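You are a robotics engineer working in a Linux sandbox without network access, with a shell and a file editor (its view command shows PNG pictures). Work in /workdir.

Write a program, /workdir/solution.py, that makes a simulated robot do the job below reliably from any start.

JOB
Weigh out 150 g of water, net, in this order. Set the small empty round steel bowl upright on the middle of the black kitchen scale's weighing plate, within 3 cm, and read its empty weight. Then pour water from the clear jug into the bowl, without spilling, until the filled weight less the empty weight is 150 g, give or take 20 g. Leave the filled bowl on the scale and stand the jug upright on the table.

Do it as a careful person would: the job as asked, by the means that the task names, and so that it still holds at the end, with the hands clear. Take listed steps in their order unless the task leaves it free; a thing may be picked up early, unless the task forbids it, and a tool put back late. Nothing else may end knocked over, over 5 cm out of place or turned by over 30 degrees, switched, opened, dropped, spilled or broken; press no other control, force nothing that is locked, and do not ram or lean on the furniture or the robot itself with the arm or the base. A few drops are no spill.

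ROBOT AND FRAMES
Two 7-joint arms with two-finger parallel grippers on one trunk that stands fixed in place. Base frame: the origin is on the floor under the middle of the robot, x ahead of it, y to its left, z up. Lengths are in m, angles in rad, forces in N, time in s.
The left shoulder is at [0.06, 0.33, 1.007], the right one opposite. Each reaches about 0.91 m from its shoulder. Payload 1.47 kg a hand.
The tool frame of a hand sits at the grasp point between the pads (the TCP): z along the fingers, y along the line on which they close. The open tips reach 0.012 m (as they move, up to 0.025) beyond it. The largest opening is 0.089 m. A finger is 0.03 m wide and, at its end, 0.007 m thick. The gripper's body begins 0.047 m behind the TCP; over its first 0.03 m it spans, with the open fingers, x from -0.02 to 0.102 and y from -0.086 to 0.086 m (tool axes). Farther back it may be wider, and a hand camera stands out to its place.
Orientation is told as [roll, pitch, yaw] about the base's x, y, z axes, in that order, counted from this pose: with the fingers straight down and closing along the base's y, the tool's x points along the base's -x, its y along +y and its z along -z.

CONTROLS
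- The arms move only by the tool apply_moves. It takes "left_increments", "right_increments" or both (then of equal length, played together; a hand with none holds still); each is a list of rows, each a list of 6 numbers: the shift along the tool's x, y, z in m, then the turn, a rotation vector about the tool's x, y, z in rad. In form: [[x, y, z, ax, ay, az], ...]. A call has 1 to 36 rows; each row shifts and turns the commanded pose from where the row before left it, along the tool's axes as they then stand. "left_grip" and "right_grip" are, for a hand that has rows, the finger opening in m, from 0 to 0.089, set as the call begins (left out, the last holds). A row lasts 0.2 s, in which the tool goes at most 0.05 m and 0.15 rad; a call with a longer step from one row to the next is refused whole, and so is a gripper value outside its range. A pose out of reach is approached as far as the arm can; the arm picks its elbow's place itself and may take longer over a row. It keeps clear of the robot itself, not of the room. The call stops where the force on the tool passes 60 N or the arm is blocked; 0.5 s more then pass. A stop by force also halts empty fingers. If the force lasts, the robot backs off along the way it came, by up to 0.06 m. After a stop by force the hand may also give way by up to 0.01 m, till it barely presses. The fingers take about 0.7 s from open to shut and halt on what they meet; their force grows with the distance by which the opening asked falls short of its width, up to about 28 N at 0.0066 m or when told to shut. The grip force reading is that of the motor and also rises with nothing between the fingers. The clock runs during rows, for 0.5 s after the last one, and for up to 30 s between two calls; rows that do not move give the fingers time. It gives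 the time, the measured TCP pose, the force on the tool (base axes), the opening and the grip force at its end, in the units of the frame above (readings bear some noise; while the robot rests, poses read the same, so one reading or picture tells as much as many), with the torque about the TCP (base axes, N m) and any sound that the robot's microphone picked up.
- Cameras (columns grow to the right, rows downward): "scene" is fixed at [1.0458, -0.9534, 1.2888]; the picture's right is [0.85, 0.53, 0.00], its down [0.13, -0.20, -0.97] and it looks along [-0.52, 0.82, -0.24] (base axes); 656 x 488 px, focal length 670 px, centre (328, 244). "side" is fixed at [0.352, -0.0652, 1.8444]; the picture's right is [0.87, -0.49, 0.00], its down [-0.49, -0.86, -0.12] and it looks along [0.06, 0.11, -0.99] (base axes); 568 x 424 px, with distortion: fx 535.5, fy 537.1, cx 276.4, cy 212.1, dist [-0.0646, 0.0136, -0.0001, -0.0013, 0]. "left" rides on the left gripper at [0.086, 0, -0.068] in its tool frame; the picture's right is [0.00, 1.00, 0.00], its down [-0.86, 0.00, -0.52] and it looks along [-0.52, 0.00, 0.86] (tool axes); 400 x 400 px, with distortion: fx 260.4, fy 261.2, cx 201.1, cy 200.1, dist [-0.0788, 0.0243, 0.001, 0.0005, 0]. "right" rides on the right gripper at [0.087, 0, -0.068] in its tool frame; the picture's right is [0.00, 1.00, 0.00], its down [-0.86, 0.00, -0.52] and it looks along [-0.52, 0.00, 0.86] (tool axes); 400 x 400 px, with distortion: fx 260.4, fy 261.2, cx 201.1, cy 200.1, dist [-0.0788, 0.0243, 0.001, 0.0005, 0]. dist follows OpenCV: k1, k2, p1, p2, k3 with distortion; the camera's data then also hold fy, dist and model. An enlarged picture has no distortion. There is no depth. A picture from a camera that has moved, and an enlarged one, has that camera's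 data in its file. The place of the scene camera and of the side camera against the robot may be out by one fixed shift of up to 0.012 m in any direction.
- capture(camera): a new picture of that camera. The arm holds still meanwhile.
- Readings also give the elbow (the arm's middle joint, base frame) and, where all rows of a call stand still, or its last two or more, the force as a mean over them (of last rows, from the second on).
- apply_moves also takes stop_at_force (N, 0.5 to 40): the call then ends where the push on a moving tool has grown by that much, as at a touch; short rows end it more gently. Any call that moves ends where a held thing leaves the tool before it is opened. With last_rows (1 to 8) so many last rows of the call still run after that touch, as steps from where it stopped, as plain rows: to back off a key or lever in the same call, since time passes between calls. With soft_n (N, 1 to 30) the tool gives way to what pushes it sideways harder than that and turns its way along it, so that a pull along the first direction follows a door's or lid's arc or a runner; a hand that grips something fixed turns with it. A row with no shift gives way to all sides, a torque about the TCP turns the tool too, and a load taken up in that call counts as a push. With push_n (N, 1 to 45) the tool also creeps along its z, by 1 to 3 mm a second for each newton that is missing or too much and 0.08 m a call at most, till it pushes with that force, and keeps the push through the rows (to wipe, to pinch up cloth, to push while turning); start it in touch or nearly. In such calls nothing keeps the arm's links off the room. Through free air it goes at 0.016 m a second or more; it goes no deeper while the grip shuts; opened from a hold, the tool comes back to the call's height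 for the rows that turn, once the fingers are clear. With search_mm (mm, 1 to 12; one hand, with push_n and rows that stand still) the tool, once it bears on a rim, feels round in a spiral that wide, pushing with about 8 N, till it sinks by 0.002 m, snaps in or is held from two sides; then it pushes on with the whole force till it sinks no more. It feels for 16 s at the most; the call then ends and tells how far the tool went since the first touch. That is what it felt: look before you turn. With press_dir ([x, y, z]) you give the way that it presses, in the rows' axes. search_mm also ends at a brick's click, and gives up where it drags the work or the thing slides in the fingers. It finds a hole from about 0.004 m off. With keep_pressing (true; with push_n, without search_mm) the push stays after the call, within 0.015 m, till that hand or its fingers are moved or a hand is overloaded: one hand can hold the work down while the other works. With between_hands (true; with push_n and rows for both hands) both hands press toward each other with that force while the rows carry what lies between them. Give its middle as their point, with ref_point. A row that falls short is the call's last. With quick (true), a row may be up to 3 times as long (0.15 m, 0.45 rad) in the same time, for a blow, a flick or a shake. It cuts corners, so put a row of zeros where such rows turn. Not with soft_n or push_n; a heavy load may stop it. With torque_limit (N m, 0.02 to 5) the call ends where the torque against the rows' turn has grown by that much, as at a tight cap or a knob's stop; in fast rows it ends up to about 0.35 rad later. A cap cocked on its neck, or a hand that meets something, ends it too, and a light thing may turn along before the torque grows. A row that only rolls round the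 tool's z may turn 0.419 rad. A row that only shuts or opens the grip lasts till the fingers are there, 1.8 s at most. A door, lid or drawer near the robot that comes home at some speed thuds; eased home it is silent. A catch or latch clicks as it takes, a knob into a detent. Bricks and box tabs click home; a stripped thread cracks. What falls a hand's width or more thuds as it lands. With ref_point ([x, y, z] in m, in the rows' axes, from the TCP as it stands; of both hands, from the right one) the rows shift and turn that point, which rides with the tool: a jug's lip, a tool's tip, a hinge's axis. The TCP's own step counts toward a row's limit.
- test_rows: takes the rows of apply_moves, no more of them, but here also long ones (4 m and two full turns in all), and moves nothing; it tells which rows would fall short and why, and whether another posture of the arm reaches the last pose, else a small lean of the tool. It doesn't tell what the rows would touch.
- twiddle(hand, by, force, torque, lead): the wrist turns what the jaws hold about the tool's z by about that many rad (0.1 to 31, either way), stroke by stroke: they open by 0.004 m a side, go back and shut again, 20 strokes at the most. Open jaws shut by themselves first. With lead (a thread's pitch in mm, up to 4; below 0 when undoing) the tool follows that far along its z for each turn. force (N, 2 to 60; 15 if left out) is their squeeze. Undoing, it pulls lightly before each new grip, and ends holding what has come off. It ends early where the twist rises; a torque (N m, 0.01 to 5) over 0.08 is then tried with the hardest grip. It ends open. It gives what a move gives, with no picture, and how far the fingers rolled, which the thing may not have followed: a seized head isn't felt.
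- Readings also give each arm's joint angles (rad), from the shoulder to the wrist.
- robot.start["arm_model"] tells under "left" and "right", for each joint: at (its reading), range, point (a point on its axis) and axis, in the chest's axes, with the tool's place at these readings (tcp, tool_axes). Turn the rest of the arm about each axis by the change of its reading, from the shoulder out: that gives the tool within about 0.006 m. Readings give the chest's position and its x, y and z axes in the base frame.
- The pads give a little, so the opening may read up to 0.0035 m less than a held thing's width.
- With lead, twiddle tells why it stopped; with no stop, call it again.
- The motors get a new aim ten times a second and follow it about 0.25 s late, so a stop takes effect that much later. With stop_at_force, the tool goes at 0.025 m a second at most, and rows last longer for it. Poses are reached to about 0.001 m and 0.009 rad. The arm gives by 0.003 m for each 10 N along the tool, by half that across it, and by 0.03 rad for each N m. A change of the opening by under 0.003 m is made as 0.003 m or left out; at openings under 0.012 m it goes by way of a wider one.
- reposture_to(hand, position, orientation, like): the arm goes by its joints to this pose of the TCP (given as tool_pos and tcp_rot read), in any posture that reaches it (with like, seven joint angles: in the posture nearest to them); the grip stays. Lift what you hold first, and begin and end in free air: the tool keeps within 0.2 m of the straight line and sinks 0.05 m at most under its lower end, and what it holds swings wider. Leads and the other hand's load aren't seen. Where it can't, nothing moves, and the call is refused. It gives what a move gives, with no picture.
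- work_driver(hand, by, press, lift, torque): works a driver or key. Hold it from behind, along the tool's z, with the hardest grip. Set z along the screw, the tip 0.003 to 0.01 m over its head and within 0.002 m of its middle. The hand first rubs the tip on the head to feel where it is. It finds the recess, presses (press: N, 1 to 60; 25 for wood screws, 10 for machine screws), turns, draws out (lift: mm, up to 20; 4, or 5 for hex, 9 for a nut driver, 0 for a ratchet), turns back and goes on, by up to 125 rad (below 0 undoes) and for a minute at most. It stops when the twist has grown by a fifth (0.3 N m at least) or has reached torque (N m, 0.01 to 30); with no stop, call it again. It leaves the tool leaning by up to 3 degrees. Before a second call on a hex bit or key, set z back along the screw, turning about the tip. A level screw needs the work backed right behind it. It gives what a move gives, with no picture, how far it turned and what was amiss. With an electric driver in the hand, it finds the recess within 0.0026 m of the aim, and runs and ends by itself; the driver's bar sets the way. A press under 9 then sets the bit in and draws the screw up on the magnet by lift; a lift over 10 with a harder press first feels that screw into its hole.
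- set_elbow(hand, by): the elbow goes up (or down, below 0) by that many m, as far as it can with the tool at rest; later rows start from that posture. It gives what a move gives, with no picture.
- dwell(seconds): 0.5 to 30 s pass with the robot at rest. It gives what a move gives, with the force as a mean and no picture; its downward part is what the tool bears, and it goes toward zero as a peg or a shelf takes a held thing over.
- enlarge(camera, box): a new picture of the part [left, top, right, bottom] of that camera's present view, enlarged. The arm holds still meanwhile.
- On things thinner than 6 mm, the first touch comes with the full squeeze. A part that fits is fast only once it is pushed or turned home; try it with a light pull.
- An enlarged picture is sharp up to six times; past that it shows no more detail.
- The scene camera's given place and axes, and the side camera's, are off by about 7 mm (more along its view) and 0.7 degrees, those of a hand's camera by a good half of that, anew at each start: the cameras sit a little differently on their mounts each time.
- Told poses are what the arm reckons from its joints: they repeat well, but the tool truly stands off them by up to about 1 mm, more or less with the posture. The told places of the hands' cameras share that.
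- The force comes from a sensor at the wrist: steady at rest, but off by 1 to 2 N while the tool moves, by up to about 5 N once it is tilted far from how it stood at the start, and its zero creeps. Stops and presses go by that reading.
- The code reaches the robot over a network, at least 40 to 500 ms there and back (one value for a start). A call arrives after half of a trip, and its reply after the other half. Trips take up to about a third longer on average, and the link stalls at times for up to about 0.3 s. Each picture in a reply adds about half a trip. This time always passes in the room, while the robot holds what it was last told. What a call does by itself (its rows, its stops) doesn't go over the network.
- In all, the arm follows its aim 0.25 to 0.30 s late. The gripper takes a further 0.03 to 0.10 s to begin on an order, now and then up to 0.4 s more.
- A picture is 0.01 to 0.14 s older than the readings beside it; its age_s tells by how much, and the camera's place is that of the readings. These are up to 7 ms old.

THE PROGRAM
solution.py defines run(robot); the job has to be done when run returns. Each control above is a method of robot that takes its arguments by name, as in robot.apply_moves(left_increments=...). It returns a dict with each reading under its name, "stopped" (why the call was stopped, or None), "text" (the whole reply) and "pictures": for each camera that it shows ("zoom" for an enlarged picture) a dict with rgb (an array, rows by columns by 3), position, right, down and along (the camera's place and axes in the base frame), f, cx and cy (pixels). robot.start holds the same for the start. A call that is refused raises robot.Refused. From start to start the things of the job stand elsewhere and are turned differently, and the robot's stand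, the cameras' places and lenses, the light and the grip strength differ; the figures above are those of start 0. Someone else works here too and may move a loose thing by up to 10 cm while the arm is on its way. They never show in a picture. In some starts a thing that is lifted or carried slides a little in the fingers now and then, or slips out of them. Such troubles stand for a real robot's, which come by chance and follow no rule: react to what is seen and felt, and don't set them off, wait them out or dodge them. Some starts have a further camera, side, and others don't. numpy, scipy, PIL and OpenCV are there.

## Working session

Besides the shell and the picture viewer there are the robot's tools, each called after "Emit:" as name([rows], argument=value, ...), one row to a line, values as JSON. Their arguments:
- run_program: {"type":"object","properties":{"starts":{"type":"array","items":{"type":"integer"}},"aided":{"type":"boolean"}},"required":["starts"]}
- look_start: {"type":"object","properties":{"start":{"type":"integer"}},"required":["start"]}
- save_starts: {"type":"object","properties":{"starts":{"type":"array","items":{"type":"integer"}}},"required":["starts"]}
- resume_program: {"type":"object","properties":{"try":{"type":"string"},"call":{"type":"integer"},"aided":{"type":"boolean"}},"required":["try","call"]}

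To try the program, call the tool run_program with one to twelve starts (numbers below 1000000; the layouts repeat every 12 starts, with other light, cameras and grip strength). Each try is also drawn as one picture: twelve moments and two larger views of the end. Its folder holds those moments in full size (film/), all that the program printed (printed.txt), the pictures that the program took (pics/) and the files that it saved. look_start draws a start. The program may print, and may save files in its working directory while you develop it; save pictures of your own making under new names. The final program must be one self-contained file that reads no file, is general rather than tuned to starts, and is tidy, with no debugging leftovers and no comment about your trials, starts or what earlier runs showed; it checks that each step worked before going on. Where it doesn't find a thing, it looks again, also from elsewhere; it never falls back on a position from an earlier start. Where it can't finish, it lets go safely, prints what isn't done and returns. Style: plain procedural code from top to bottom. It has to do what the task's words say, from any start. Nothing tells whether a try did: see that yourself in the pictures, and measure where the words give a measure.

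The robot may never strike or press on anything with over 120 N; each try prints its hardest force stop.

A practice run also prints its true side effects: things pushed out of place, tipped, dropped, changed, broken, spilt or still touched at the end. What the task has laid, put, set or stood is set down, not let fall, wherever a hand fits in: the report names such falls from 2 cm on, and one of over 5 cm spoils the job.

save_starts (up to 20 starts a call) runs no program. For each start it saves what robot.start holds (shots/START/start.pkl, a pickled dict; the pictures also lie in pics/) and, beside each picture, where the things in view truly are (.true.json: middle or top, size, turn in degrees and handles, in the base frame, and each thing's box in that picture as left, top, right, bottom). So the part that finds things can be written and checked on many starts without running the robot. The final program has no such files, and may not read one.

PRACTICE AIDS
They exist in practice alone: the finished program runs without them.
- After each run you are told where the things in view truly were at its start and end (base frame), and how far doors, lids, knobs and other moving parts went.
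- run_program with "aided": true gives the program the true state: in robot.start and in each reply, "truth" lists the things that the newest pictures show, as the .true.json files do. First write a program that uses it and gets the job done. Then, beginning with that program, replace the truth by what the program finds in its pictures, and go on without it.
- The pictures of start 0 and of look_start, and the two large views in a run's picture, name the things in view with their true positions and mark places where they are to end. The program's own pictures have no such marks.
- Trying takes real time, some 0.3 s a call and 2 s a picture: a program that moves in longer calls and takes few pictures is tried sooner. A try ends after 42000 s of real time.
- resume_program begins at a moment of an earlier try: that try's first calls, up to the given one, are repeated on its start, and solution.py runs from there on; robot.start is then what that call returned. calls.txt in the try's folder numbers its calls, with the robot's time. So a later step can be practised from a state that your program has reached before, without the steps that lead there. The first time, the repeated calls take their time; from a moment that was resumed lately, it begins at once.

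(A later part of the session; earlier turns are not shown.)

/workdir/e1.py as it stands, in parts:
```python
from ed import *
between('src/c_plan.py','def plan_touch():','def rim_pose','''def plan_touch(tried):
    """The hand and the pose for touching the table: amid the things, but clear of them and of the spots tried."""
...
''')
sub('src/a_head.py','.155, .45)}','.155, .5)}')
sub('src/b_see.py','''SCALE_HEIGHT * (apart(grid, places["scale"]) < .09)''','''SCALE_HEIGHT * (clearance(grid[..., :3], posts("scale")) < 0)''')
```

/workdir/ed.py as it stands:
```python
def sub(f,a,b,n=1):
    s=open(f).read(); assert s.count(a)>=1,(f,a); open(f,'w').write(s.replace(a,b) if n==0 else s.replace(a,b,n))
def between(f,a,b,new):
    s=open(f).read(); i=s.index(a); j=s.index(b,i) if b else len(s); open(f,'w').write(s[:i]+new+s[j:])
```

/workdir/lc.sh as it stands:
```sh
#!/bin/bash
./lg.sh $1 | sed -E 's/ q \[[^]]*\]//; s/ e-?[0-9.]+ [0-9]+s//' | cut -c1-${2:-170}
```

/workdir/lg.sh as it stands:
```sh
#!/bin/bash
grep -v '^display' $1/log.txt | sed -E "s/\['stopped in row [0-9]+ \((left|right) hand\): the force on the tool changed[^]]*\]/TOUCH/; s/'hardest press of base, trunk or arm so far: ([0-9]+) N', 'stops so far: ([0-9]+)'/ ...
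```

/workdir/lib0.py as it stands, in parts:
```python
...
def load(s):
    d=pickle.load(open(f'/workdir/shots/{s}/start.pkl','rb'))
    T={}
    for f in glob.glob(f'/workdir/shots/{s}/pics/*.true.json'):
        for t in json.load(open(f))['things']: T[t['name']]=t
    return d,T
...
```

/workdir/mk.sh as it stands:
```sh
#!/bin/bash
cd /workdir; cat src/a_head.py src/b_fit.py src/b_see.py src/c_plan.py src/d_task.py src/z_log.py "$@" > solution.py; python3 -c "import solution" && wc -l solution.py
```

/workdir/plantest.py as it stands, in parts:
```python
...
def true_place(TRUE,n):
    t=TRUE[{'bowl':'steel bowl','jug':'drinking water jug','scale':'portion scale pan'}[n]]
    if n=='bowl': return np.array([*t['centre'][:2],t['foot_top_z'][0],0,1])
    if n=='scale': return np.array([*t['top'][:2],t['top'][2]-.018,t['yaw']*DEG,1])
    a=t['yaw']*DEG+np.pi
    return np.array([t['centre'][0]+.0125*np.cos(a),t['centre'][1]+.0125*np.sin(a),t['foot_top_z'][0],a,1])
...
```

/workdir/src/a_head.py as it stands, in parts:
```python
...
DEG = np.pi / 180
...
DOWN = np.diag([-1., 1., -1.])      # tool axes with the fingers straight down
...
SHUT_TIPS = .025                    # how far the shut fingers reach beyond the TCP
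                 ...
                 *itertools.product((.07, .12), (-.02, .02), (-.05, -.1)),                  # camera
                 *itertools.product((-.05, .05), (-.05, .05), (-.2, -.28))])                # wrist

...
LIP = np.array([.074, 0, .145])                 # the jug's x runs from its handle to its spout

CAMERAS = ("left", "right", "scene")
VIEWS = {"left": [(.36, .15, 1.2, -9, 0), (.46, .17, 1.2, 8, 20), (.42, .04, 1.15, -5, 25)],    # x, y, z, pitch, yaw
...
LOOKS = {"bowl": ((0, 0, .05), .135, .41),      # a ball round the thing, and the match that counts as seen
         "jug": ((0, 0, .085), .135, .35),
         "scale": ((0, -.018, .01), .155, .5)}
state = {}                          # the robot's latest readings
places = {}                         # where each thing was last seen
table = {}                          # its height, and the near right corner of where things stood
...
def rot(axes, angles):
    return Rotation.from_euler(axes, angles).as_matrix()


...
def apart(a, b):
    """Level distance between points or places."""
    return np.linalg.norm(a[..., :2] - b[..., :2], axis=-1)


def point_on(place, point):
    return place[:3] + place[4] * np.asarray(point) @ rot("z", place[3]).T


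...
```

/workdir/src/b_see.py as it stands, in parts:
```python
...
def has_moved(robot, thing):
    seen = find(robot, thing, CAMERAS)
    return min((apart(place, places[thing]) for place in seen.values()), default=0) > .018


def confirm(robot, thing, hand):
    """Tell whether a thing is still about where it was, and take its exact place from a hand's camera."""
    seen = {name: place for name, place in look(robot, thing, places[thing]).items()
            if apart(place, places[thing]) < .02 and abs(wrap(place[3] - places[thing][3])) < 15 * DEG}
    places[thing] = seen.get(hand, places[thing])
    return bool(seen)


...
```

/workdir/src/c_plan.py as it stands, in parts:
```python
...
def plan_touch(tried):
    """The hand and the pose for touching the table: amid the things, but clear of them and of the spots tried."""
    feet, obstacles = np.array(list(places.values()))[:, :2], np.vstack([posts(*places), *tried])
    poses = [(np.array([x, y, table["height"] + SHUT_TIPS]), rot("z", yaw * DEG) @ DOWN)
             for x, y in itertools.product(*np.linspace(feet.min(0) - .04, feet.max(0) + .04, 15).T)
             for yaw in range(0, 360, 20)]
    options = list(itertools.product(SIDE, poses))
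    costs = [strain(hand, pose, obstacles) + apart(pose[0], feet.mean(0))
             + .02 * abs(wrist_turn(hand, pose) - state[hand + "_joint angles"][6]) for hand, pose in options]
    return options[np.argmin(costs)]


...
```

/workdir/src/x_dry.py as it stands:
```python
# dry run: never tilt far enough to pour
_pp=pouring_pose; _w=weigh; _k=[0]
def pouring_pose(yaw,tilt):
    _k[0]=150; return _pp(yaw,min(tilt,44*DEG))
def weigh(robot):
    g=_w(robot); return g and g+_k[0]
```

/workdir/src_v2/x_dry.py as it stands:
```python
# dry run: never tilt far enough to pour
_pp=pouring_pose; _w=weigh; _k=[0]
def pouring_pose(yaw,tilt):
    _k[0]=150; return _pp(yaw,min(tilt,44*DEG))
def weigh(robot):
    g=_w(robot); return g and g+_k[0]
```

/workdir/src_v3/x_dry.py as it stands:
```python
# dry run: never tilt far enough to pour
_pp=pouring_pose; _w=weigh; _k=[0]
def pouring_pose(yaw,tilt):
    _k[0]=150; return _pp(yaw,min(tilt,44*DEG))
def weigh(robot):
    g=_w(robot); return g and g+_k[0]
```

Emit:
run_program(starts=[120,1321,2522,3723,4924,6125,7326,8527,9728,10929,12130,13331])

```text
start 120: the program ran to its end; ended at 279 s after 164 calls; force stops 0; side effects: none; picture: runs/021_start120/film.png
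truly, at the start (base frame, m): steel bowl middle [0.562, -0.163, 0.864], turned -88.0 degrees; portion scale pan top [0.582, 0.127, 0.842], turned 5.0 degrees; drinking water jug middle [0.375, 0.116, 0.896], turned -13.0 degrees
truly, at the end (base frame, m): steel bowl middle [0.576, 0.121, 0.882], turned -56.0 degrees; portion scale pan top [0.582, 0.127, 0.842], turned 5.0 degrees; drinking water jug middle [0.377, -0.065, 0.896], turned -174.0 degrees; portion scale middle [0.583, 0.109, 0.833], turned 5.0 degrees
truly, parts that move: portion scale tare button slides from 0 (shut) to 2 (open) mm: -0 at the start, -0 to -0 on the way, -0 at the end
The empty bowl weighs 212 g.
Done: the filled bowl weighs 355 g, 143 g net, and the jug stands on the table.

start 1321: the program ran to its end; ended at 243 s after 164 calls; force stops 0; side effects: none; picture: runs/021_start1321/film.png
truly, at the start (base frame, m): steel bowl middle [0.637, -0.142, 0.853], turned -90.0 degrees; portion scale pan top [0.681, 0.15, 0.83], turned -3.0 degrees; drinking water jug middle [0.407, 0.041, 0.885], turned -69.0 degrees; portion scale middle [0.68, 0.132, 0.821], turned -3.0 degrees
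truly, at the end (base frame, m): steel bowl middle [0.668, 0.15, 0.871], turned -85.0 degrees; portion scale pan top [0.681, 0.15, 0.83], turned -3.0 degrees; drinking water jug middle [0.475, -0.06, 0.885], turned -180.0 degrees
truly, parts that move: portion scale tare button slides from 0 (shut) to 2 (open) mm: -0 at the start, -0 to -0 on the way, -0 at the end
The empty bowl weighs 212 g.
Done: the filled bowl weighs 358 g, 146 g net, and the jug stands on the table.

start 2522: the program ran to its end; ended at 254 s after 167 calls; force stops 0; side effects: none; picture: runs/021_start2522/film.png
truly, at the start (base frame, m): steel bowl middle [0.429, -0.094, 0.863], turned -164.0 degrees; portion scale pan top [0.629, 0.156, 0.841], turned 5.0 degrees; drinking water jug middle [0.445, 0.124, 0.895], turned 99.0 degrees; portion scale middle [0.63, 0.138, 0.832], turned 5.0 degrees
truly, at the end (base frame, m): steel bowl middle [0.625, 0.152, 0.881], turned -134.0 degrees; portion scale pan top [0.629, 0.156, 0.841], turned 5.0 degrees; drinking water jug middle [0.427, -0.06, 0.895], turned -174.0 degrees
truly, parts that move: portion scale tare button slides from 0 (shut) to 2 (open) mm: -0 at the start, -0 to -0 on the way, -0 at the end
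The empty bowl weighs 212 g.
Done: the filled bowl weighs 358 g, 146 g net, and the jug stands on the table.

start 3723: the program ran to its end; ended at 229 s after 164 calls; force stops 0; side effects: none; picture: runs/021_start3723/film.png
truly, at the start (base frame, m): steel bowl middle [0.581, -0.273, 0.857], turned -166.0 degrees; portion scale pan top [0.701, 0.043, 0.834], turned -6.0 degrees; drinking water jug middle [0.476, 0.057, 0.889], turned 34.0 degrees; portion scale middle [0.7, 0.025, 0.825], turned -6.0 degrees; portion scale tare button middle [0.746, -0.066, 0.835], slid to -0.0 (shut 0.0, open 0.002)
truly, at the end (base frame, m): steel bowl middle [0.7, 0.038, 0.875], turned -166.0 degrees; portion scale pan top [0.701, 0.043, 0.834], turned -6.0 degrees; drinking water jug middle [0.505, -0.122, 0.889], turned -175.0 degrees
truly, parts that move: portion scale tare button slides from 0 (shut) to 2 (open) mm: -0 at the start, -0 to -0 on the way, -0 at the end
The empty bowl weighs 212 g.
Done: the filled bowl weighs 364 g, 152 g net, and the jug stands on the table.

start 4924: the program ran to its end; ended at 348 s after 199 calls; force stops 0; side effects: none; picture: runs/021_start4924/film.png
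truly, at the start (base frame, m): steel bowl middle [0.463, -0.089, 0.858], turned -96.0 degrees; portion scale pan top [0.634, 0.154, 0.836], turned -2.0 degrees; drinking water jug middle [0.395, 0.211, 0.89], turned 170.0 degrees
truly, at the end (base frame, m): steel bowl middle [0.633, 0.155, 0.876], turned -95.0 degrees; portion scale pan top [0.634, 0.154, 0.836], turned -2.0 degrees; drinking water jug middle [0.438, -0.061, 0.89], turned -175.0 degrees
truly, parts that move: portion scale tare button slides from 0 (shut) to 2 (open) mm: -0 at the start, -0 to -0 on the way, -0 at the end
The empty bowl weighs 212 g.
Done: the filled bowl weighs 362 g, 150 g net, and the jug stands on the table.

start 6125: the program ran to its end; ended at 290 s after 203 calls; force stops 0; side effects: none; picture: runs/021_start6125/film.png
truly, at the start (base frame, m): steel bowl middle [0.541, -0.253, 0.859], turned 85.0 degrees; portion scale pan top [0.679, 0.041, 0.837], turned -3.0 degrees; drinking water jug middle [0.469, -0.031, 0.891], turned -134.0 degrees
truly, at the end (base frame, m): steel bowl middle [0.68, 0.037, 0.877], turned 114.0 degrees; portion scale pan top [0.679, 0.041, 0.837], turned -3.0 degrees; drinking water jug middle [0.487, -0.115, 0.891], turned 178.0 degrees
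truly, parts that move: portion scale tare button slides from 0 (shut) to 2 (open) mm: -0 at the start, -0 to -0 on the way, -0 at the end
The empty bowl weighs 212 g.
Done: the filled bowl weighs 362 g, 150 g net, and the jug stands on the table.

start 7326: the program ran to its end; ended at 259 s after 203 calls; force stops 0; side effects: none; picture: runs/021_start7326/film.png
truly, at the start (base frame, m): steel bowl middle [0.561, -0.165, 0.856], turned -122.0 degrees; portion scale pan top [0.641, 0.247, 0.834], turned 5.0 degrees; drinking water jug middle [0.422, 0.285, 0.888], turned 3.0 degrees; portion scale middle [0.642, 0.229, 0.825], turned 5.0 degrees
truly, at the end (base frame, m): steel bowl middle [0.64, -0.106, 0.856], turned -122.0 degrees; portion scale pan top [0.641, 0.247, 0.834], turned 5.0 degrees; drinking water jug middle [0.422, 0.285, 0.888], turned 3.0 degrees
truly, parts that move: portion scale tare button slides from 0 (shut) to 2 (open) mm: -0 at the start, -0 to -0 on the way, -0 at the end
Stopped: the bowl would not go onto the middle of the plate.  Not done: set the bowl on the scale; read its empty weight; pour the water; check the bowl and the jug.

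start 8527: the program ran to its end; ended at 240 s after 166 calls; force stops 0; side effects: none; picture: runs/021_start8527/film.png
truly, at the start (base frame, m): steel bowl middle [0.624, -0.151, 0.861], turned -1.0 degrees; portion scale pan top [0.64, 0.084, 0.839], turned -4.0 degrees; drinking water jug middle [0.41, 0.205, 0.893], turned -9.0 degrees; portion scale middle [0.639, 0.066, 0.83], turned -4.0 degrees
truly, at the end (base frame, m): steel bowl middle [0.637, 0.079, 0.879], turned -1.0 degrees; portion scale pan top [0.64, 0.084, 0.839], turned -4.0 degrees; drinking water jug middle [0.439, -0.082, 0.893], turned -175.0 degrees
truly, parts that move: portion scale tare button slides from 0 (shut) to 2 (open) mm: -0 at the start, -0 to -0 on the way, -0 at the end
The empty bowl weighs 212 g.
Done: the filled bowl weighs 362 g, 150 g net, and the jug stands on the table.

start 9728: the program ran to its end; ended at 362 s after 211 calls; force stops 0; side effects: none; picture: runs/021_start9728/film.png
truly, at the start (base frame, m): steel bowl middle [0.522, -0.128, 0.853], turned -17.0 degrees; portion scale pan top [0.648, 0.18, 0.83], turned 5.0 degrees; drinking water jug middle [0.478, 0.139, 0.885], turned -82.0 degrees; portion scale middle [0.649, 0.162, 0.821], turned 5.0 degrees
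truly, at the end (base frame, m): steel bowl middle [0.653, 0.181, 0.871], turned 15.0 degrees; portion scale pan top [0.648, 0.18, 0.83], turned 5.0 degrees; drinking water jug middle [0.466, -0.058, 0.885], turned -178.0 degrees
truly, parts that move: portion scale tare button slides from 0 (shut) to 2 (open) mm: -0 at the start, -0 to -0 on the way, -0 at the end
The empty bowl weighs 212 g.
Done: the filled bowl weighs 358 g, 146 g net, and the jug stands on the table.

start 10929: the program ran to its end; ended at 236 s after 168 calls; force stops 0; side effects: none; picture: runs/021_start10929/film.png
truly, at the start (base frame, m): steel bowl middle [0.411, -0.21, 0.859], turned 111.0 degrees; portion scale pan top [0.59, 0.041, 0.836], turned -5.0 degrees; drinking water jug middle [0.372, 0.039, 0.891], turned -14.0 degrees; portion scale middle [0.588, 0.024, 0.827], turned -5.0 degrees
truly, at the end (base frame, m): steel bowl middle [0.585, 0.033, 0.877], turned 112.0 degrees; portion scale pan top [0.59, 0.041, 0.836], turned -5.0 degrees; drinking water jug middle [0.386, -0.124, 0.891], turned -178.0 degrees
truly, parts that move: portion scale tare button slides from 0 (shut) to 2 (open) mm: -0 at the start, -0 to -0 on the way, -0 at the end
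The empty bowl weighs 212 g.
Done: the filled bowl weighs 363 g, 151 g net, and the jug stands on the table.

start 12130: the program ran to its end; ended at 236 s after 166 calls; force stops 0; side effects: none; picture: runs/021_start12130/film.png
truly, at the start (base frame, m): steel bowl middle [0.526, -0.224, 0.854], turned -162.0 degrees; portion scale pan top [0.663, 0.13, 0.831], turned -4.0 degrees; drinking water jug middle [0.396, 0.218, 0.886], turned 170.0 degrees
truly, at the end (base frame, m): steel bowl middle [0.657, 0.132, 0.872], turned -158.0 degrees; portion scale pan top [0.663, 0.13, 0.831], turned -4.0 degrees; drinking water jug middle [0.466, -0.065, 0.886], turned -174.0 degrees
truly, parts that move: portion scale tare button slides from 0 (shut) to 2 (open) mm: -0 at the start, -0 to -0 on the way, -0 at the end
The empty bowl weighs 212 g.
Done: the filled bowl weighs 360 g, 148 g net, and the jug stands on the table.

start 13331: the program ran to its end; ended at 273 s after 200 calls; force stops 0; side effects: none; picture: runs/021_start13331/film.png
truly, at the start (base frame, m): steel bowl middle [0.649, -0.062, 0.863], turned -119.0 degrees; portion scale pan top [0.643, 0.272, 0.84], turned 6.0 degrees; drinking water jug middle [0.475, 0.151, 0.895], turned 101.0 degrees
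truly, at the end (base frame, m): steel bowl middle [0.638, 0.268, 0.881], turned -55.0 degrees; portion scale pan top [0.643, 0.272, 0.84], turned 6.0 degrees; drinking water jug middle [0.47, -0.063, 0.895], turned -175.0 degrees
truly, parts that move: portion scale tare button slides from 0 (shut) to 2 (open) mm: -0 at the start, -0 to -0 on the way, -0 at the end
The empty bowl weighs 212 g.
Done: the filled bowl weighs 361 g, 149 g net, and the jug stands on the table.
```

```bash
cd /workdir; ls runs/021_start7326 runs/021_start7326/pics | head -30; cut -c1-200 runs/021_start7326/calls.txt | sed -n 40,130p
```

```text
runs/021_start7326:
calls.txt
film
film.png
pics
printed.txt
solution.py

runs/021_start7326/pics:
000_left.json
000_left.png
000_right.json
000_right.png
000_scene.json
000_scene.png
000_side.json
000_side.png
003_right.json
003_right.png
005_left.json
005_left.png
006_left.json
006_left.png
007_right.json
007_right.png
009_scene.json
009_scene.png
010_zoom.json
010_zoom.png
011_zoom.json
40 63.7 s reposture_to
41 65.6 s apply_moves
42 65.8 s enlarge
43 66.1 s enlarge
44 66.4 s enlarge
45 68.9 s apply_moves
46 72.3 s reposture_to
47 72.5 s enlarge
48 72.7 s enlarge
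49 73.0 s enlarge
50 73.9 s capture
51 74.9 s capture
52 76.0 s capture
53 77.1 s enlarge
54 77.3 s enlarge
55 77.6 s enlarge
56 78.4 s enlarge
57 78.7 s enlarge
58 79.0 s enlarge
59 81.5 s enlarge
60 81.7 s enlarge
61 82.0 s enlarge
62 88.2 s reposture_to
63 90.1 s apply_moves
64 90.3 s enlarge
65 90.6 s enlarge
66 90.9 s enlarge
67 91.8 s enlarge
68 92.0 s enlarge
69 93.8 s enlarge
70 94.1 s enlarge
71 97.7 s apply_moves
72 100.9 s reposture_to
73 101.1 s enlarge
74 101.4 s enlarge
75 101.7 s enlarge
76 102.5 s enlarge
77 102.7 s enlarge
78 103.0 s enlarge
79 105.4 s enlarge
80 105.7 s enlarge
81 106.0 s enlarge
82 112.1 s reposture_to
83 114.0 s apply_moves
84 114.2 s enlarge
85 114.5 s enlarge
86 114.8 s enlarge
87 115.6 s enlarge
88 115.9 s enlarge
89 117.7 s enlarge
90 118.0 s enlarge
91 121.4 s apply_moves
92 124.7 s reposture_to
93 124.9 s enlarge
94 125.2 s enlarge
95 125.5 s enlarge
96 126.2 s enlarge
97 126.5 s enlarge
98 126.8 s enlarge
99 129.2 s enlarge
100 129.4 s enlarge
101 129.7 s enlarge
102 136.1 s reposture_to
103 138.1 s apply_moves
104 138.3 s enlarge
105 138.6 s enlarge
106 138.9 s enlarge
107 139.7 s enlarge
108 140.0 s enlarge
109 141.7 s enlarge
110 141.9 s enlarge
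111 146.3 s apply_moves
112 150.4 s reposture_to
113 150.6 s enlarge
114 150.9 s enlarge
115 151.2 s enlarge
116 152.0 s enlarge
117 152.2 s enlarge
118 152.5 s enlarge
119 154.8 s enlarge
120 155.1 s enlarge
121 155.4 s enlarge
122 161.5 s reposture_to
123 163.5 s apply_moves
124 163.7 s enlarge
125 164.0 s enlarge
126 164.2 s enlarge
127 165.0 s enlarge
128 165.3 s enlarge
129 168.9 s apply_moves
130 172.2 s reposture_to
```

View /workdir/runs/021_start7326/film.png

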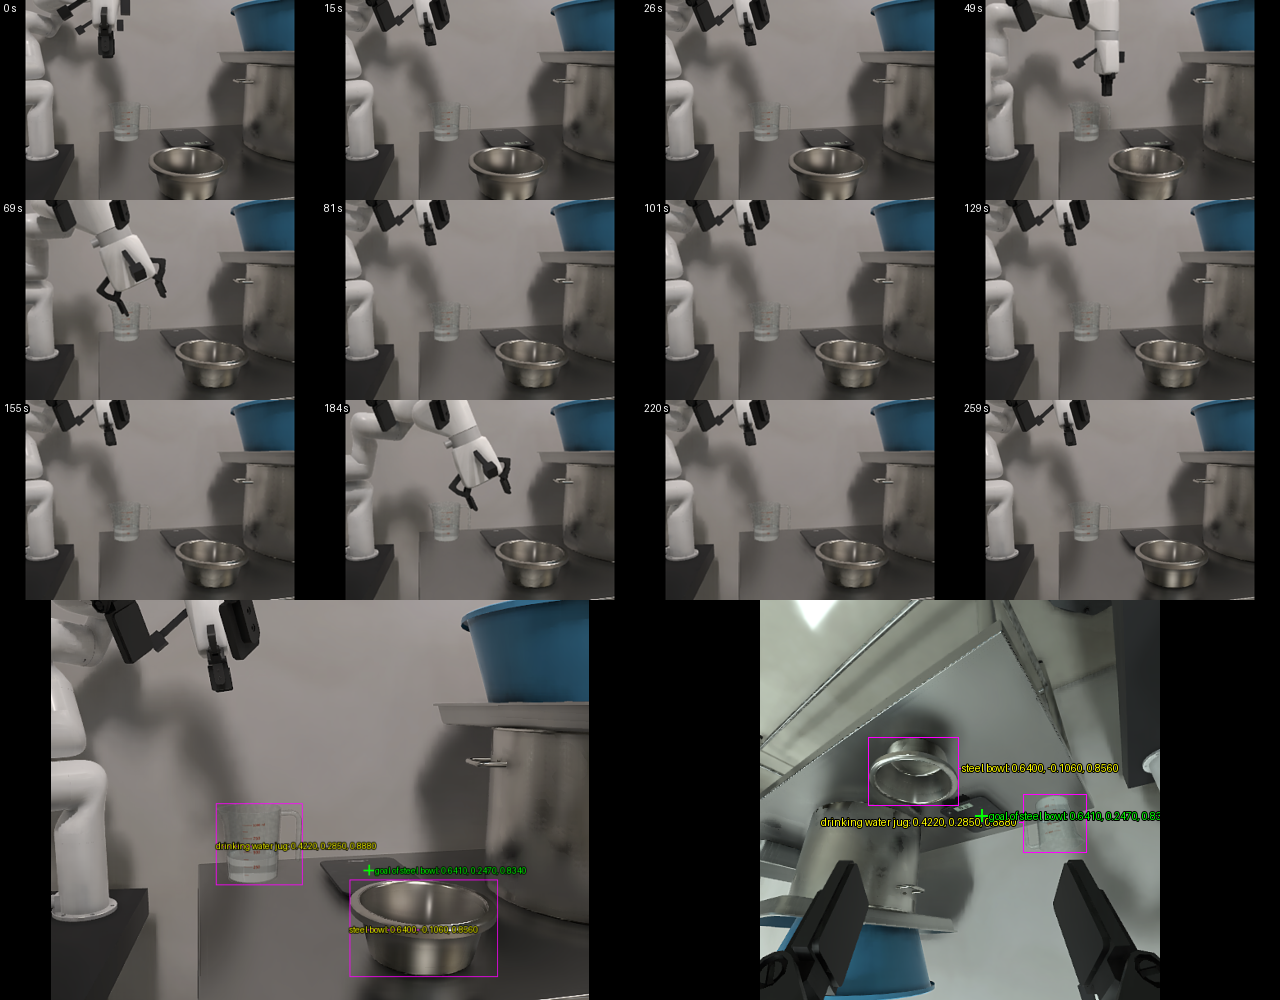

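```bash
cd /workdir && cp solution.py solution_021.py && ./mk.sh src/x_dry.py
```

```text
900 solution.py
```

Emit:
run_program(starts=[7326,4924], aided=true)

```text
start 7326: the program ran to its end; ended at 246 s after 161 calls; force stops 0; side effects: none; picture: runs/022_start7326/film.png
truly, at the start (base frame, m): steel bowl middle [0.561, -0.165, 0.856], turned -122.0 degrees; portion scale pan top [0.641, 0.247, 0.834], turned 5.0 degrees; drinking water jug middle [0.422, 0.285, 0.888], turned 3.0 degrees; portion scale middle [0.642, 0.229, 0.825], turned 5.0 degrees
truly, at the end (base frame, m): steel bowl middle [0.637, 0.24, 0.874], turned -94.0 degrees; portion scale pan top [0.641, 0.247, 0.834], turned 5.0 degrees; drinking water jug middle [0.434, -0.059, 0.888], turned -176.0 degrees
truly, parts that move: portion scale tare button slides from 0 (shut) to 2 (open) mm: -0 at the start, -0 to -0 on the way, -0 at the end
The empty bowl weighs 212 g.
Done: the filled bowl weighs 362 g, 150 g net, and the jug stands on the table.
real 531 s, elbow 0.43 {'reposture_to': 56, 'capture': 22, 'enlarge': 88, 'apply_moves': 296, 'dwell': 12} []

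start 4924: the program ran to its end; ended at 310 s after 175 calls; force stops 0; side effects: none; picture: runs/022_start4924/film.png
truly, at the start (base frame, m): steel bowl middle [0.463, -0.089, 0.858], turned -96.0 degrees; portion scale pan top [0.634, 0.154, 0.836], turned -2.0 degrees; drinking water jug middle [0.395, 0.211, 0.89], turned 170.0 degrees
truly, at the end (base frame, m): steel bowl middle [0.635, 0.154, 0.876], turned -95.0 degrees; portion scale pan top [0.634, 0.154, 0.836], turned -2.0 degrees; drinking water jug middle [0.437, -0.061, 0.89], turned -175.0 degrees
truly, parts that move: portion scale tare button slides from 0 (shut) to 2 (open) mm: -0 at the start, -0 to -0 on the way, -0 at the end
The empty bowl weighs 212 g.
Done: the filled bowl weighs 362 g, 150 g net, and the jug stands on the table.
real 612 s, elbow 0.40 {'reposture_to': 82, 'capture': 20, 'enlarge': 104, 'apply_moves': 337, 'dwell': 15} []
```

```bash
cd /workdir && ./lc.sh runs/022_start7326 200 | grep -E '^(look|mounts|felt|plan)' ; echo; ./lg.sh runs/022_start4924 | sed -n 8,45p | cut -c1-230; ls runs/021_start7326/pics | sed -n '60,110p' | grep png | tr '\n' ' '; cat lib0.py | head -40
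```

```text
mounts {'left': array([-.00635238, .0006828 , .01506124]),'right': array([ 5.46327976e-03, 1.01546764e-05,-8.78903401e-04]),'scene': array([.,.,.])}
look 1 scale [.63,.245] l .64 [-8,-1] y-0 s0.97 | r .81 [7,10] y-0 s1.01 | s .70 [-1,7] y-0 s1.01
look 2 bowl [.56,-.16] l .62 [-8,5] y0 s0.98 | r .61 [3,3] y0 s1.01 | s .47 [-3,7] y0 s1.01
look 3 jug [.405,.28] l .52 [-5,-2] y0 s1.00 | r .56 [3,9] y1 s1.00 | s .47 [-2,11] y-2 s1.00
felt [.4754 .059 .8149]
look 4 scale [.633,.246] l .65 [-3,0] y-0 s0.99 | r .80 [11,20] y-0 s1.03 | s .72 [0,10] y0 s1.02
look 5 bowl [.564,-.162] l .63 [-4,1] y0 s1.00 | r .60 [6,7] y0 s1.02 | s .46 [0,3] y0 s1.02
look 6 jug [.405,.282] l .53 [-4,-1] y0 s1.01 | r .56 [5,18] y1 s1.01 | s .47 [-2,17] y1 s1.02
plan left [[190.0,-90.0],[220.0,-90.0]] .07 [[.567,-.158],[.652,.212],[.638,.247]]
look 7 bowl [.567,-.158] l .62 [3,3] y0 s1.01 | r .49 [8,7] y0 s1.02 | s .46 [3,-4] y0 s1.03
look 8 jug [.406,.284] r .19 [3,17] y-134 s0.99 | s .12 [-3,5] y-134 s0.97
look 9 jug [.51,-.31] r .11 [81,-594] y136 s1.06 | s .22 [122,-576] y135 s0.96
look 10 jug [.55,-.31] r .08 [162,-588] y52 s1.06 | s .20 [120,-579] y54 s0.97
look 11 jug [.625,.18] l .14 [192,-106] y140 s0.98 | r .10 [210,-78] y140 s0.95 | s .12 [189,-105] y138 s0.95
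look 12 scale [.638,.247] l .48 [4,6] y-1 s1.04 | r .64 [9,21] y0 s1.04 | s .56 [1,-2] y0 s1.02
look 13 scale [.65,.268] l .61 [2,2] y-1 s1.00 | r .64 [9,20] y1 s1.04 | s .57 [1,-2] y-0 s1.02
look 14 bowl [.638,.247] l .57 [-2,0] y0 s1.00 | r .59 [11,20] y0 s1.04 | s .43 [4,4] y0 s1.04
look 15 jug [.406,.284] l .53 [-3,-1] y-0 s1.01 | r .55 [5,19] y1 s1.01 | s .47 [-6,6] y0 s1.02
look 16 scale [.638,.247] l .36 [-5,2] y0 s1.01 | r .67 [10,20] y-0 s1.04 | s .56 [0,-7] y0 s1.01
look 17 scale [.651,.267] l .31 [-7,-4] y2 s0.96 | r .67 [10,20] y0 s1.03 | s .57 [0,-7] y-0 s1.01
plan jug left 0 .76 [[.41,.28,182.66],[.41,.28,182.66],[.39,.19,182.66],[.45,-.06,182.66],[.45,-.06,5.0]]
look 18 jug [.407,.284] l .54 [-4,-1] y0 s1.00 | r .52 [3,18] y1 s1.02 | s .40 [-4,2] y1 s1.02
look 19 jug [.446,-.058] l .51 [0,1] y0 s1.00 | r .60 [7,10] y-1 s1.01 | s .41 [-1,-6] y0 s1.02
look 20 jug [.446,-.056] l .36 [3,-1] y0 s1.02 | r .54 [7,10] y-1 s1.01 | s .40 [-1,-5] y1 s1.02
look 21 bowl [.635,.24] r .49 [2,9] y0 s1.02 | s .40 [5,-2] y0 s1.04
look 22 bowl [.635,.24] l .58 [-2,0] y0 s1.00 | r .57 [12,21] y0 s1.04 | s .43 [4,1] y0 s1.03
look 23 jug [.446,-.056] l .47 [0,1] y1 s1.01 | r .60 [7,10] y-0 s1.01 | s .40 [-3,-5] y-0 s1.03
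look 24 scale [.638,.247] l .35 [-5,2] y0 s1.01 | r .60 [10,20] y0 s1.03 | s .54 [-1,-5] y-0 s1.01
look 25 scale [.651,.267] l .31 [-8,-7] y2 s0.94 | r .60 [10,21] y0 s1.04 | s .54 [-2,-5] y-0 s1.01

sighting jug [.41,.21,.82,.0,1.0] .92
look 3 jug [.41,.21] l .45 [2,1] y-1 s1.00 | r .45 [1,6] y-1 s1.00 | s .40 [-5,20] y2 s1.01
r 35.5 [.36,-.38,1.21] F [.4,.5,-.7] gap .0 q [-.6,-.6,.0,1.9,.5,1.8,1.6] e-.26 4s 
R 38.3 [.478,.117,1.049] F [.0,.0,-.2] gap .0 q [.8,.5,-.0,1.1,.0,1.5,1.5] e-.19 3s 
r 40.0 [.478,.116,1.006] F [.0,-.1,.2] gap .0 q [.8,.5,-.0,1.3,.0,1.4,1.5] e-.19 2s 
r 46.6 [.478,.116,.88] F [.2,-.4,.9] gap .0 q [.8,.6,-.0,1.5,.0,1.1,1.5] e-.18 9s TOUCH 
r 49.1 [.479,.117,1.05] F [-.1,-.2,-.4] gap .0 q [.8,.5,-.0,1.1,.0,1.5,1.5] e-.19 4s 
R 51.9 [.359,-.38,1.21] F [.3,.3,-.5] gap .0 q [-.6,-.6,.0,1.9,.5,1.8,1.6] e-.26 4s 
r 53.5 [.36,-.38,1.21] F [.2,.2,-.6] gap .0888 q [-.6,-.6,.0,1.9,.5,1.8,1.6] e-.26 2s 
look 4 scale [.635,.158] l .60 [2,4] y0 s0.99 | r .72 [-1,6] y1 s1.01 | s .76 [5,0] y1 s1.02
look 5 bowl [.465,-.084] l .61 [3,2] y0 s0.98 | r .61 [1,2] y0 s1.00 | s .58 [1,-2] y0 s1.02
look 6 jug [.41,.21] l .44 [3,1] y-1 s0.99 | r .45 [1,6] y-1 s1.00 | s .39 [-1,12] y1 s1.02
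r 64.9 [.36,-.38,1.21] F [.3,.1,-.5] gap .0 q [-.6,-.6,.0,1.9,.5,1.8,1.6] e-.26 5s 
REFUSED
r 73.3 [.369,-.007,1.066] F [-.1,-.1,.0] gap .0 q [.3,-.1,.5,1.9,.0,1.4,-1.2] e-.30 12s 
r 75.0 [.37,.022,1.056] F [-.1,-.2,-.2] gap .0 q [.3,-.0,.5,1.8,.0,1.3,-1.5] e-.29 3s ['right hand out of reach,approached as far as the arm can: row 4 (row 4: the arm would mee'] 
r 76.1 [.37,.022,1.055] F [-.2,-.1,-.1] gap .0 q [.3,-.0,.5,1.8,.0,1.3,-1.5] e-.30 2s ['right hand out of reach,approached as far as the arm can: row 1 (row 1: the arm would mee'] 
R 80.6 [.36,-.38,1.21] F [.3,.1,-.3] gap .0 q [-.6,-.6,.0,1.9,.5,1.8,1.6] e-.26 7s 
r 82.5 [.36,-.38,1.21] F [.5,.1,-.4] gap .0888 q [-.6,-.6,.0,1.9,.5,1.8,1.6] e-.26 3s 
look 7 scale [.636,.158] l .61 [1,4] y0 s0.99 | r .73 [-1,7] y1 s1.01 | s .77 [7,-1] y1 s1.02
look 8 bowl [.466,-.087] l .62 [2,5] y0 s0.99 | r .60 [1,2] y0 s1.00 | s .57 [1,-3] y0 s1.02
look 9 jug [.41,.21] l .48 [2,1] y-1 s0.99 | r .44 [1,7] y-1 s1.00 | s .40 [-2,14] y1 s1.02
l 94.0 [.36,.15,1.2] F [-.3,.2,.1] gap .0 q [.7,-.4,-.0,1.8,-.1,1.6,-2.5] e0.38 6s 
L 98.4 [.522,.142,1.05] F [-.4,-.3,.4] gap .0 q [.3,.1,.1,1.7,-.0,1.4,.4] e0.30 8s 
l 100.1 [.522,.142,1.005] F [-.7,.2,.2] gap .0 q [.3,.1,.1,1.8,-.0,1.2,.4] e0.30 3s 
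l 106.9 [.522,.143,.87] F [-.3,.1,.4] gap .0 q [.3,.2,.1,2.1,-.0,.9,.4] e0.29 10s 
l 110.9 [.522,.142,.842] F [-.7,.2,.8] gap .0 q [.3,.3,.1,2.1,-.0,.8,.4] e0.29 6s TOUCH 
felt [.5219 .1425 .8171]
l 113.6 [.521,.142,1.05] F [-.3,.1,-.1] gap .0 q [.3,.1,.1,1.7,-.0,1.4,.4] e0.30 4s 
L 117.9 [.36,.15,1.2] F [-.4,.3,-.1] gap .0 q [.8,-.5,-.1,1.8,-.2,1.6,-2.5] e0.40 7s 
l 119.6 [.36,.15,1.2] F [-.6,.2,.1] gap .0888 q [.8,-.5,-.1,1.8,-.2,1.6,-2.5] e0.40 2s 
look 10 scale [.635,.158] l .59 [4,4] y0 s0.99 | r .72 [1,11] y1 s1.02 | s .76 [6,6] y1 s1.03
look 11 bowl [.465,-.084] l .61 [5,1] y0 s0.99 | r .61 [2,5] y0 s1.01 | s .57 [1,-3] y0 s1.03
look 12 jug [.41,.21] l .45 [4,2] y-0 s1.01 | r .44 [2,11] y-2 s1.01 | s .36 [-5,22] y1 s1.01
plan right [[220.0,-90.0],[220.0,-90.0]] .02 [[.468,-.088],[.613,.092],[.638,.158]]
R 131.6 [.377,-.164,1.05] F [.6,.0,-.2] gap .0888 q [.2,-.8,.2,2.6,.3,1.0,1.1] e-.35 5s 
r 133.7 [.378,-.165,.945] F [.6,.1,-.2] gap .0888 q [.2,-.7,.2,2.8,.4,.6,1.0] e-.35 3s 
look 13 bowl [.468,-.088] l .60 [5,0] y0 s0.99 | r .60 [1,3] y0 s1.00 | s .58 [7,-10] y0 s1.03
043_zoom.png 044_zoom.png 045_zoom.png 046_zoom.png 050_zoom.png 051_zoom.png 052_zoom.png 056_zoom.png 057_zoom.png 058_zoom.png 059_left.png 061_right.png 062_scene.png 063_zoom.png 064_zoom.png 065_zoom.png 066_zoom.png 067_zoom.png 068_zoom.png 069_zoom.png 071_zoom.png 072_zoom.png 076_zoom.png 077_zoom.png 078_zoom.png 079_zoom.png import pickle, json, glob, numpy as np
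def load(s):
    d=pickle.load(open(f'/workdir/shots/{s}/start.pkl','rb'))
    T={}
    for f in glob.glob(f'/workdir/shots/{s}/pics/*.true.json'):
        for t in json.load(open(f))['things']: T[t['name']]=t
    return d,T
import cv2
def project(p,X):
    d=np.asarray(X,float)-p['position']; z=d@p['along']
    x=(d@p['right'])/z; y=(d@p['down'])/z
    if 'dist' in p:
        k1,k2,p1,p2,k3=p['dist']; r2=x*x+y*y; g=1+k1*r2+k2*r2*r2+k3*r2**3
        x,y=x*g+2*p1*x*y+p2*(r2+2*x*x), y*g+p1*(r2+2*y*y)+2*p2*x*y
    return np.stack([p['cx']+p['f']*x,p['cy']+p.get('fy',p['f'])*y],-1)
def ray(p,u,v):
    if 'dist' in p:
        K=np.array([[p['f'],0,p['cx']],[0,p['fy'],p['cy']],[0,0,1]])
        x,y=cv2.undistortPoints(np.array([[[u,v]]],float),K,np.array(p['dist'],float))[0,0]
    else: x,y=(u-p['cx'])/p['f'],(v-p['cy'])/p['f']
    return p['along']+x*p['right']+y*p['down']
def onz(p,u,v,z):
    d=ray(p,u,v); return p['position']+d*(z-p['position'][2])/d[2]
def ortho(p,z,x0,x1,y0,y1,res):
    xs=np.arange(x1,x0,-res); ys=np.arange(y1,y0,-res)
    X,Y=np.meshgrid(xs,ys,indexing='ij')
    uv=project(p,np.stack([X,Y,np.full_like(X,z)],-1)).astype(np.float32)
    return cv2.remap(p['rgb'],uv[...,0],uv[...,1],cv2.INTER_LINEAR)
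def loadpic(f):
    p=json.load(open(f[:-4]+'.json'))
    p={k:(np.array(v) if isinstance(v,list) else v) for k,v in p.items()}
    p['rgb']=cv2.imread(f)[...,::-1].copy(); return p
```

```bash
cd /workdir && cat > t.py <<'E'
from plantest import *
import re,glob
E={}
for f in sorted(glob.glob('runs/01[789]_*/log.txt')+glob.glob('runs/02*/log.txt')):
    if '019_start68' in f or 'start63' in f or '019_start66' in f: continue
    L=open(f).read(); L=L[L.rfind('felt'):]
    for m in re.finditer(r'look (\d+) (\w+) \[(.*?)\] (.*)',L):
        e=[(np.hypot(int(x),int(y)),c) for c,s,x,y in re.findall(r'(\w) (-?[\d.]+) \[(-?\d+), (-?\d+)\]',m[4]) if float(s)>LOOKS[m[2]][2]]
        for v,c in e: E.setdefault(c,{}).setdefault(f,[]).append(v)
for c in E: print(c,np.sort([max(v) for v in E[c].values()]).round())
state.update({'left_joint angles':[0]*6+[-2.5],'right_joint angles':[0]*6+[1.6]})
d,T=load(4)
for n in ('scale','bowl','jug'): places[n]=true_place(T,n)
table['height']=.82
h,pose=plan_touch([]); print(h,pose)
p=np.array([.478,.116,.88])
print('spout',(point_on(places['jug'],LIP)-p)@pose[1],'axis',(point_on(places['jug'],(0,0,.145))-p)@pose[1],'bowl',(point_on(places['bowl'],(0,0,.08))-p)@pose[1])
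E
python3 t.py; ls runs/022_start4924/film
```

```text
l [ 3.  4.  4.  4.  4.  4.  4.  4.  4.  4.  5.  5.  5.  5.  5.  5.  5.  5.
  5.  5.  6.  6.  6.  6.  7.  7.  7.  7.  7.  7.  7.  7.  8.  8.  8.  8.
  8.  9.  9.  9. 10. 10. 11. 12. 16. 19.]
r [ 4.  4.  5.  6.  6.  6.  6.  6.  6.  7.  7.  7.  7.  7.  8.  8.  8.  9.
  9.  9.  9.  9.  9.  9. 10. 10. 11. 11. 11. 11. 11. 11. 12. 12. 12. 13.
 13. 13. 13. 13. 13. 14. 14. 18. 24. 27.]
s [ 5.  5.  5.  5.  6.  9.  9.  9.  9. 10. 10. 10. 10. 11. 11. 11. 11. 11.
 11. 11. 12. 12. 12. 12. 13. 14. 14. 15. 15. 15. 15. 16. 16. 17. 17. 17.
 18. 19. 20. 21. 22. 23. 23. 25. 25. 28.]
right (array([0.47684221, 0.11389033, 0.845     ]), array([[ 0.76604444, -0.64278761,  0.        ],
       [-0.64278761, -0.76604444,  0.        ],
       [ 0.        ,  0.        , -1.        ]]))
spout [-0.04973531 -0.06267285 -0.083     ] axis [-0.11382119 -0.02567285 -0.083     ] bowl [ 0.12028079  0.16668092 -0.018     ]
00_0s.png
01_15s.png
02_36s.png
03_58s.png
04_81s.png
05_100s.png
06_126s.png
07_150s.png
08_184s.png
09_217s.png
10_274s.png
11_310s.png
```

```bash
cd /workdir && python3 plantest.py > /tmp/p0.txt; python3 - <<'E'
from ed import *
sub('src/a_head.py','''*itertools.product((-.05, .05), (-.05, .05), (-.2, -.28))])                # wrist''','''*itertools.product((-.055, .055), (-.05, 0, .05), (-.085, -.2, -.28))])    # wrist''')
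sub('src/a_head.py','''CAMERAS = ("left"''','''SAME_PLACE = .03                    # cameras that see a thing from afar may disagree by this much
CAMERAS = ("left"''')
sub('src/b_see.py','default=0) > .018','default=0) > SAME_PLACE')
sub('src/b_see.py','if apart(place, places[thing]) < .02 and','if apart(place, places[thing]) < SAME_PLACE and')
between('src/c_plan.py','    poses = [(np.array([x, y, table["height"] + SHUT_TIPS])','    costs = [strain','''    options = [("left" if y > -.08 else "right",
                (np.array([x, y, table["height"] + SHUT_TIPS]), rot("z", yaw * DEG) @ DOWN))
               for x, y in itertools.product(*np.linspace(feet.min(0) - .04, feet.max(0) + .04, 15).T)
               for yaw in range(0, 360, 20)]
''')
E
python3 plantest.py > /tmp/p1.txt; diff /tmp/p0.txt /tmp/p1.txt; python3 mc2.py
```

```text
2c2
<     plan right [[210.0, -90.0], [240.0, -90.0]] 0.16 [[0.562, -0.163], [0.617, 0.097], [0.582, 0.127]]
---
>     plan right [[210.0, -90.0], [240.0, -90.0]] 0.25 [[0.562, -0.163], [0.617, 0.097], [0.582, 0.127]]
8c8
<     plan right [[210.0, -90.0], [240.0, -90.0]] 0.21 [[0.429, -0.094], [0.684, -0.094], [0.629, 0.156]]
---
>     plan right [[190.0, -90.0], [250.0, -90.0]] 0.35 [[0.429, -0.094], [0.684, -0.094], [0.629, 0.156]]
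11c11
<     plan right [[230.0, -90.0], [230.0, -90.0]] 0.03 [[0.581, -0.273], [0.686, -0.033], [0.701, 0.043]]
---
>     plan right [[230.0, -90.0], [230.0, -90.0]] 0.05 [[0.581, -0.273], [0.686, -0.033], [0.701, 0.043]]
14c14
<     plan right [[220.0, -90.0], [220.0, -90.0]] 0.02 [[0.463, -0.089], [0.608, 0.081], [0.634, 0.154]]
---
>     plan right [[230.0, -90.0], [230.0, -90.0]] 0.03 [[0.463, -0.089], [0.608, 0.081], [0.634, 0.154]]
17c17
<     plan right [[240.0, -90.0], [240.0, -90.0]] 0.15 [[0.541, -0.253], [0.696, -0.113], [0.679, 0.041]]
---
>     plan right [[220.0, -90.0], [250.0, -90.0]] 0.27 [[0.541, -0.253], [0.696, -0.113], [0.679, 0.041]]
20c20
<     plan left [[190.0, -90.0], [220.0, -90.0]] 0.08 [[0.561, -0.165], [0.646, 0.205], [0.641, 0.247]]
---
>     plan left [[190.0, -90.0], [220.0, -90.0]] 0.1 [[0.561, -0.165], [0.646, 0.205], [0.641, 0.247]]
23c23
<     plan right [[210.0, -90.0], [210.0, -90.0]] 0.01 [[0.624, -0.151], [0.639, 0.059], [0.64, 0.084]]
---
>     plan right [[220.0, -90.0], [220.0, -90.0]] 0.01 [[0.624, -0.151], [0.639, 0.059], [0.64, 0.084]]
26c26
<     plan left [[210.0, -90.0], [240.0, -90.0]] 0.33 [[0.522, -0.128], [0.697, 0.062], [0.648, 0.18]]
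---
>     plan right [[220.0, -90.0], [250.0, -90.0]] 0.39 [[0.522, -0.128], [0.697, 0.062], [0.648, 0.18]]
29c29
<     plan right [[230.0, -90.0], [230.0, -90.0]] 0.12 [[0.411, -0.21], [0.616, -0.06], [0.59, 0.041]]
---
>     plan right [[240.0, -90.0], [240.0, -90.0]] 0.2 [[0.411, -0.21], [0.616, -0.06], [0.59, 0.041]]
35c35
<     plan left [[200.0, -90.0], [260.0, -90.0]] 0.64 [[0.649, -0.062], [0.698, 0.168], [0.643, 0.272]]
---
>     plan left [[200.0, -90.0], [260.0, -90.0]] 0.79 [[0.649, -0.062], [0.698, 0.168], [0.643, 0.272]]
37c37
< 0.4237222671508789 0.4243178367614746
---
> 0.4323394298553467 0.441570520401001
0 ('none', 'l', [0.32, -0.07], 0.134, 0.07, 0.04) | min tip ('jug', 'r', [0.35, -0.12], 0.095, 0.04, 0.04) | min hand 0.04 | n outside 19 0.4s
1 ('none', 'r', [0.39, -0.18], 0.144, 0.074, 0.04) | min tip ('bowl', 'l', [0.57, -0.01], 0.047, 0.031, -0.114) | min hand 0.03 | n outside 17 0.4s
2 ('none', 'r', [0.59, -0.13], 0.064, 0.029, 0.04) | min tip ('bowl', 'l', [0.58, -0.02], 0.033, 0.009, -0.054) | min hand 0.007 | n outside 16 0.3s
3 ('none', 'r', [0.43, -0.11], 0.106, 0.039, 0.04) | min tip ('jug', 'r', [0.6, -0.12], 0.036, 0.017, -0.098) | min hand 0.017 | n outside 17 0.4s
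4 ('none', 'l', [0.37, 0.09], 0.068, 0.013, 0.04) | min tip ('bowl', 'l', [0.52, 0.18], 0.021, 0.0, -0.029) | min hand 0.0 | n outside 12 0.3s
5 ('none', 'r', [0.66, -0.16], 0.049, 0.014, -0.02) | min tip ('jug', 'l', [0.55, -0.05], 0.033, 0.018, -0.094) | min hand -0.005 | n outside 14 0.3s
6 ('none', 'l', [0.48, 0.06], 0.104, 0.061, -0.071) | min tip ('jug', 'l', [0.54, 0.08], 0.051, 0.036, -0.103) | min hand 0.036 | n outside 0 0.3s
7 ('none', 'l', [0.43, -0.0], 0.112, 0.07, -0.029) | min tip ('scale', 'l', [0.47, 0.03], 0.063, 0.047, -0.073) | min hand 0.042 | n outside 7 0.3s
8 ('none', 'l', [0.6, -0.0], 0.04, 0.011, -0.05) | min tip ('jug', 'l', [0.59, 0.01], 0.032, 0.016, -0.057) | min hand -0.005 | n outside 13 0.3s
9 ('none', 'r', [0.56, -0.16], 0.06, 0.019, -0.026) | min tip ('jug', 'l', [0.45, -0.01], 0.046, 0.02, -0.098) | min hand 0.013 | n outside 17 0.3s
10 ('none', 'l', [0.46, 0.03], 0.098, 0.054, -0.056) | min tip ('jug', 'l', [0.51, 0.01], 0.055, 0.04, -0.067) | min hand 0.032 | n outside 4 0.3s
11 ('none', 'l', [0.44, -0.07], 0.111, 0.056, 0.04) | min tip ('bowl', 'l', [0.44, -0.05], 0.035, 0.002, 0.04) | min hand 0.002 | n outside 25 0.3s
```

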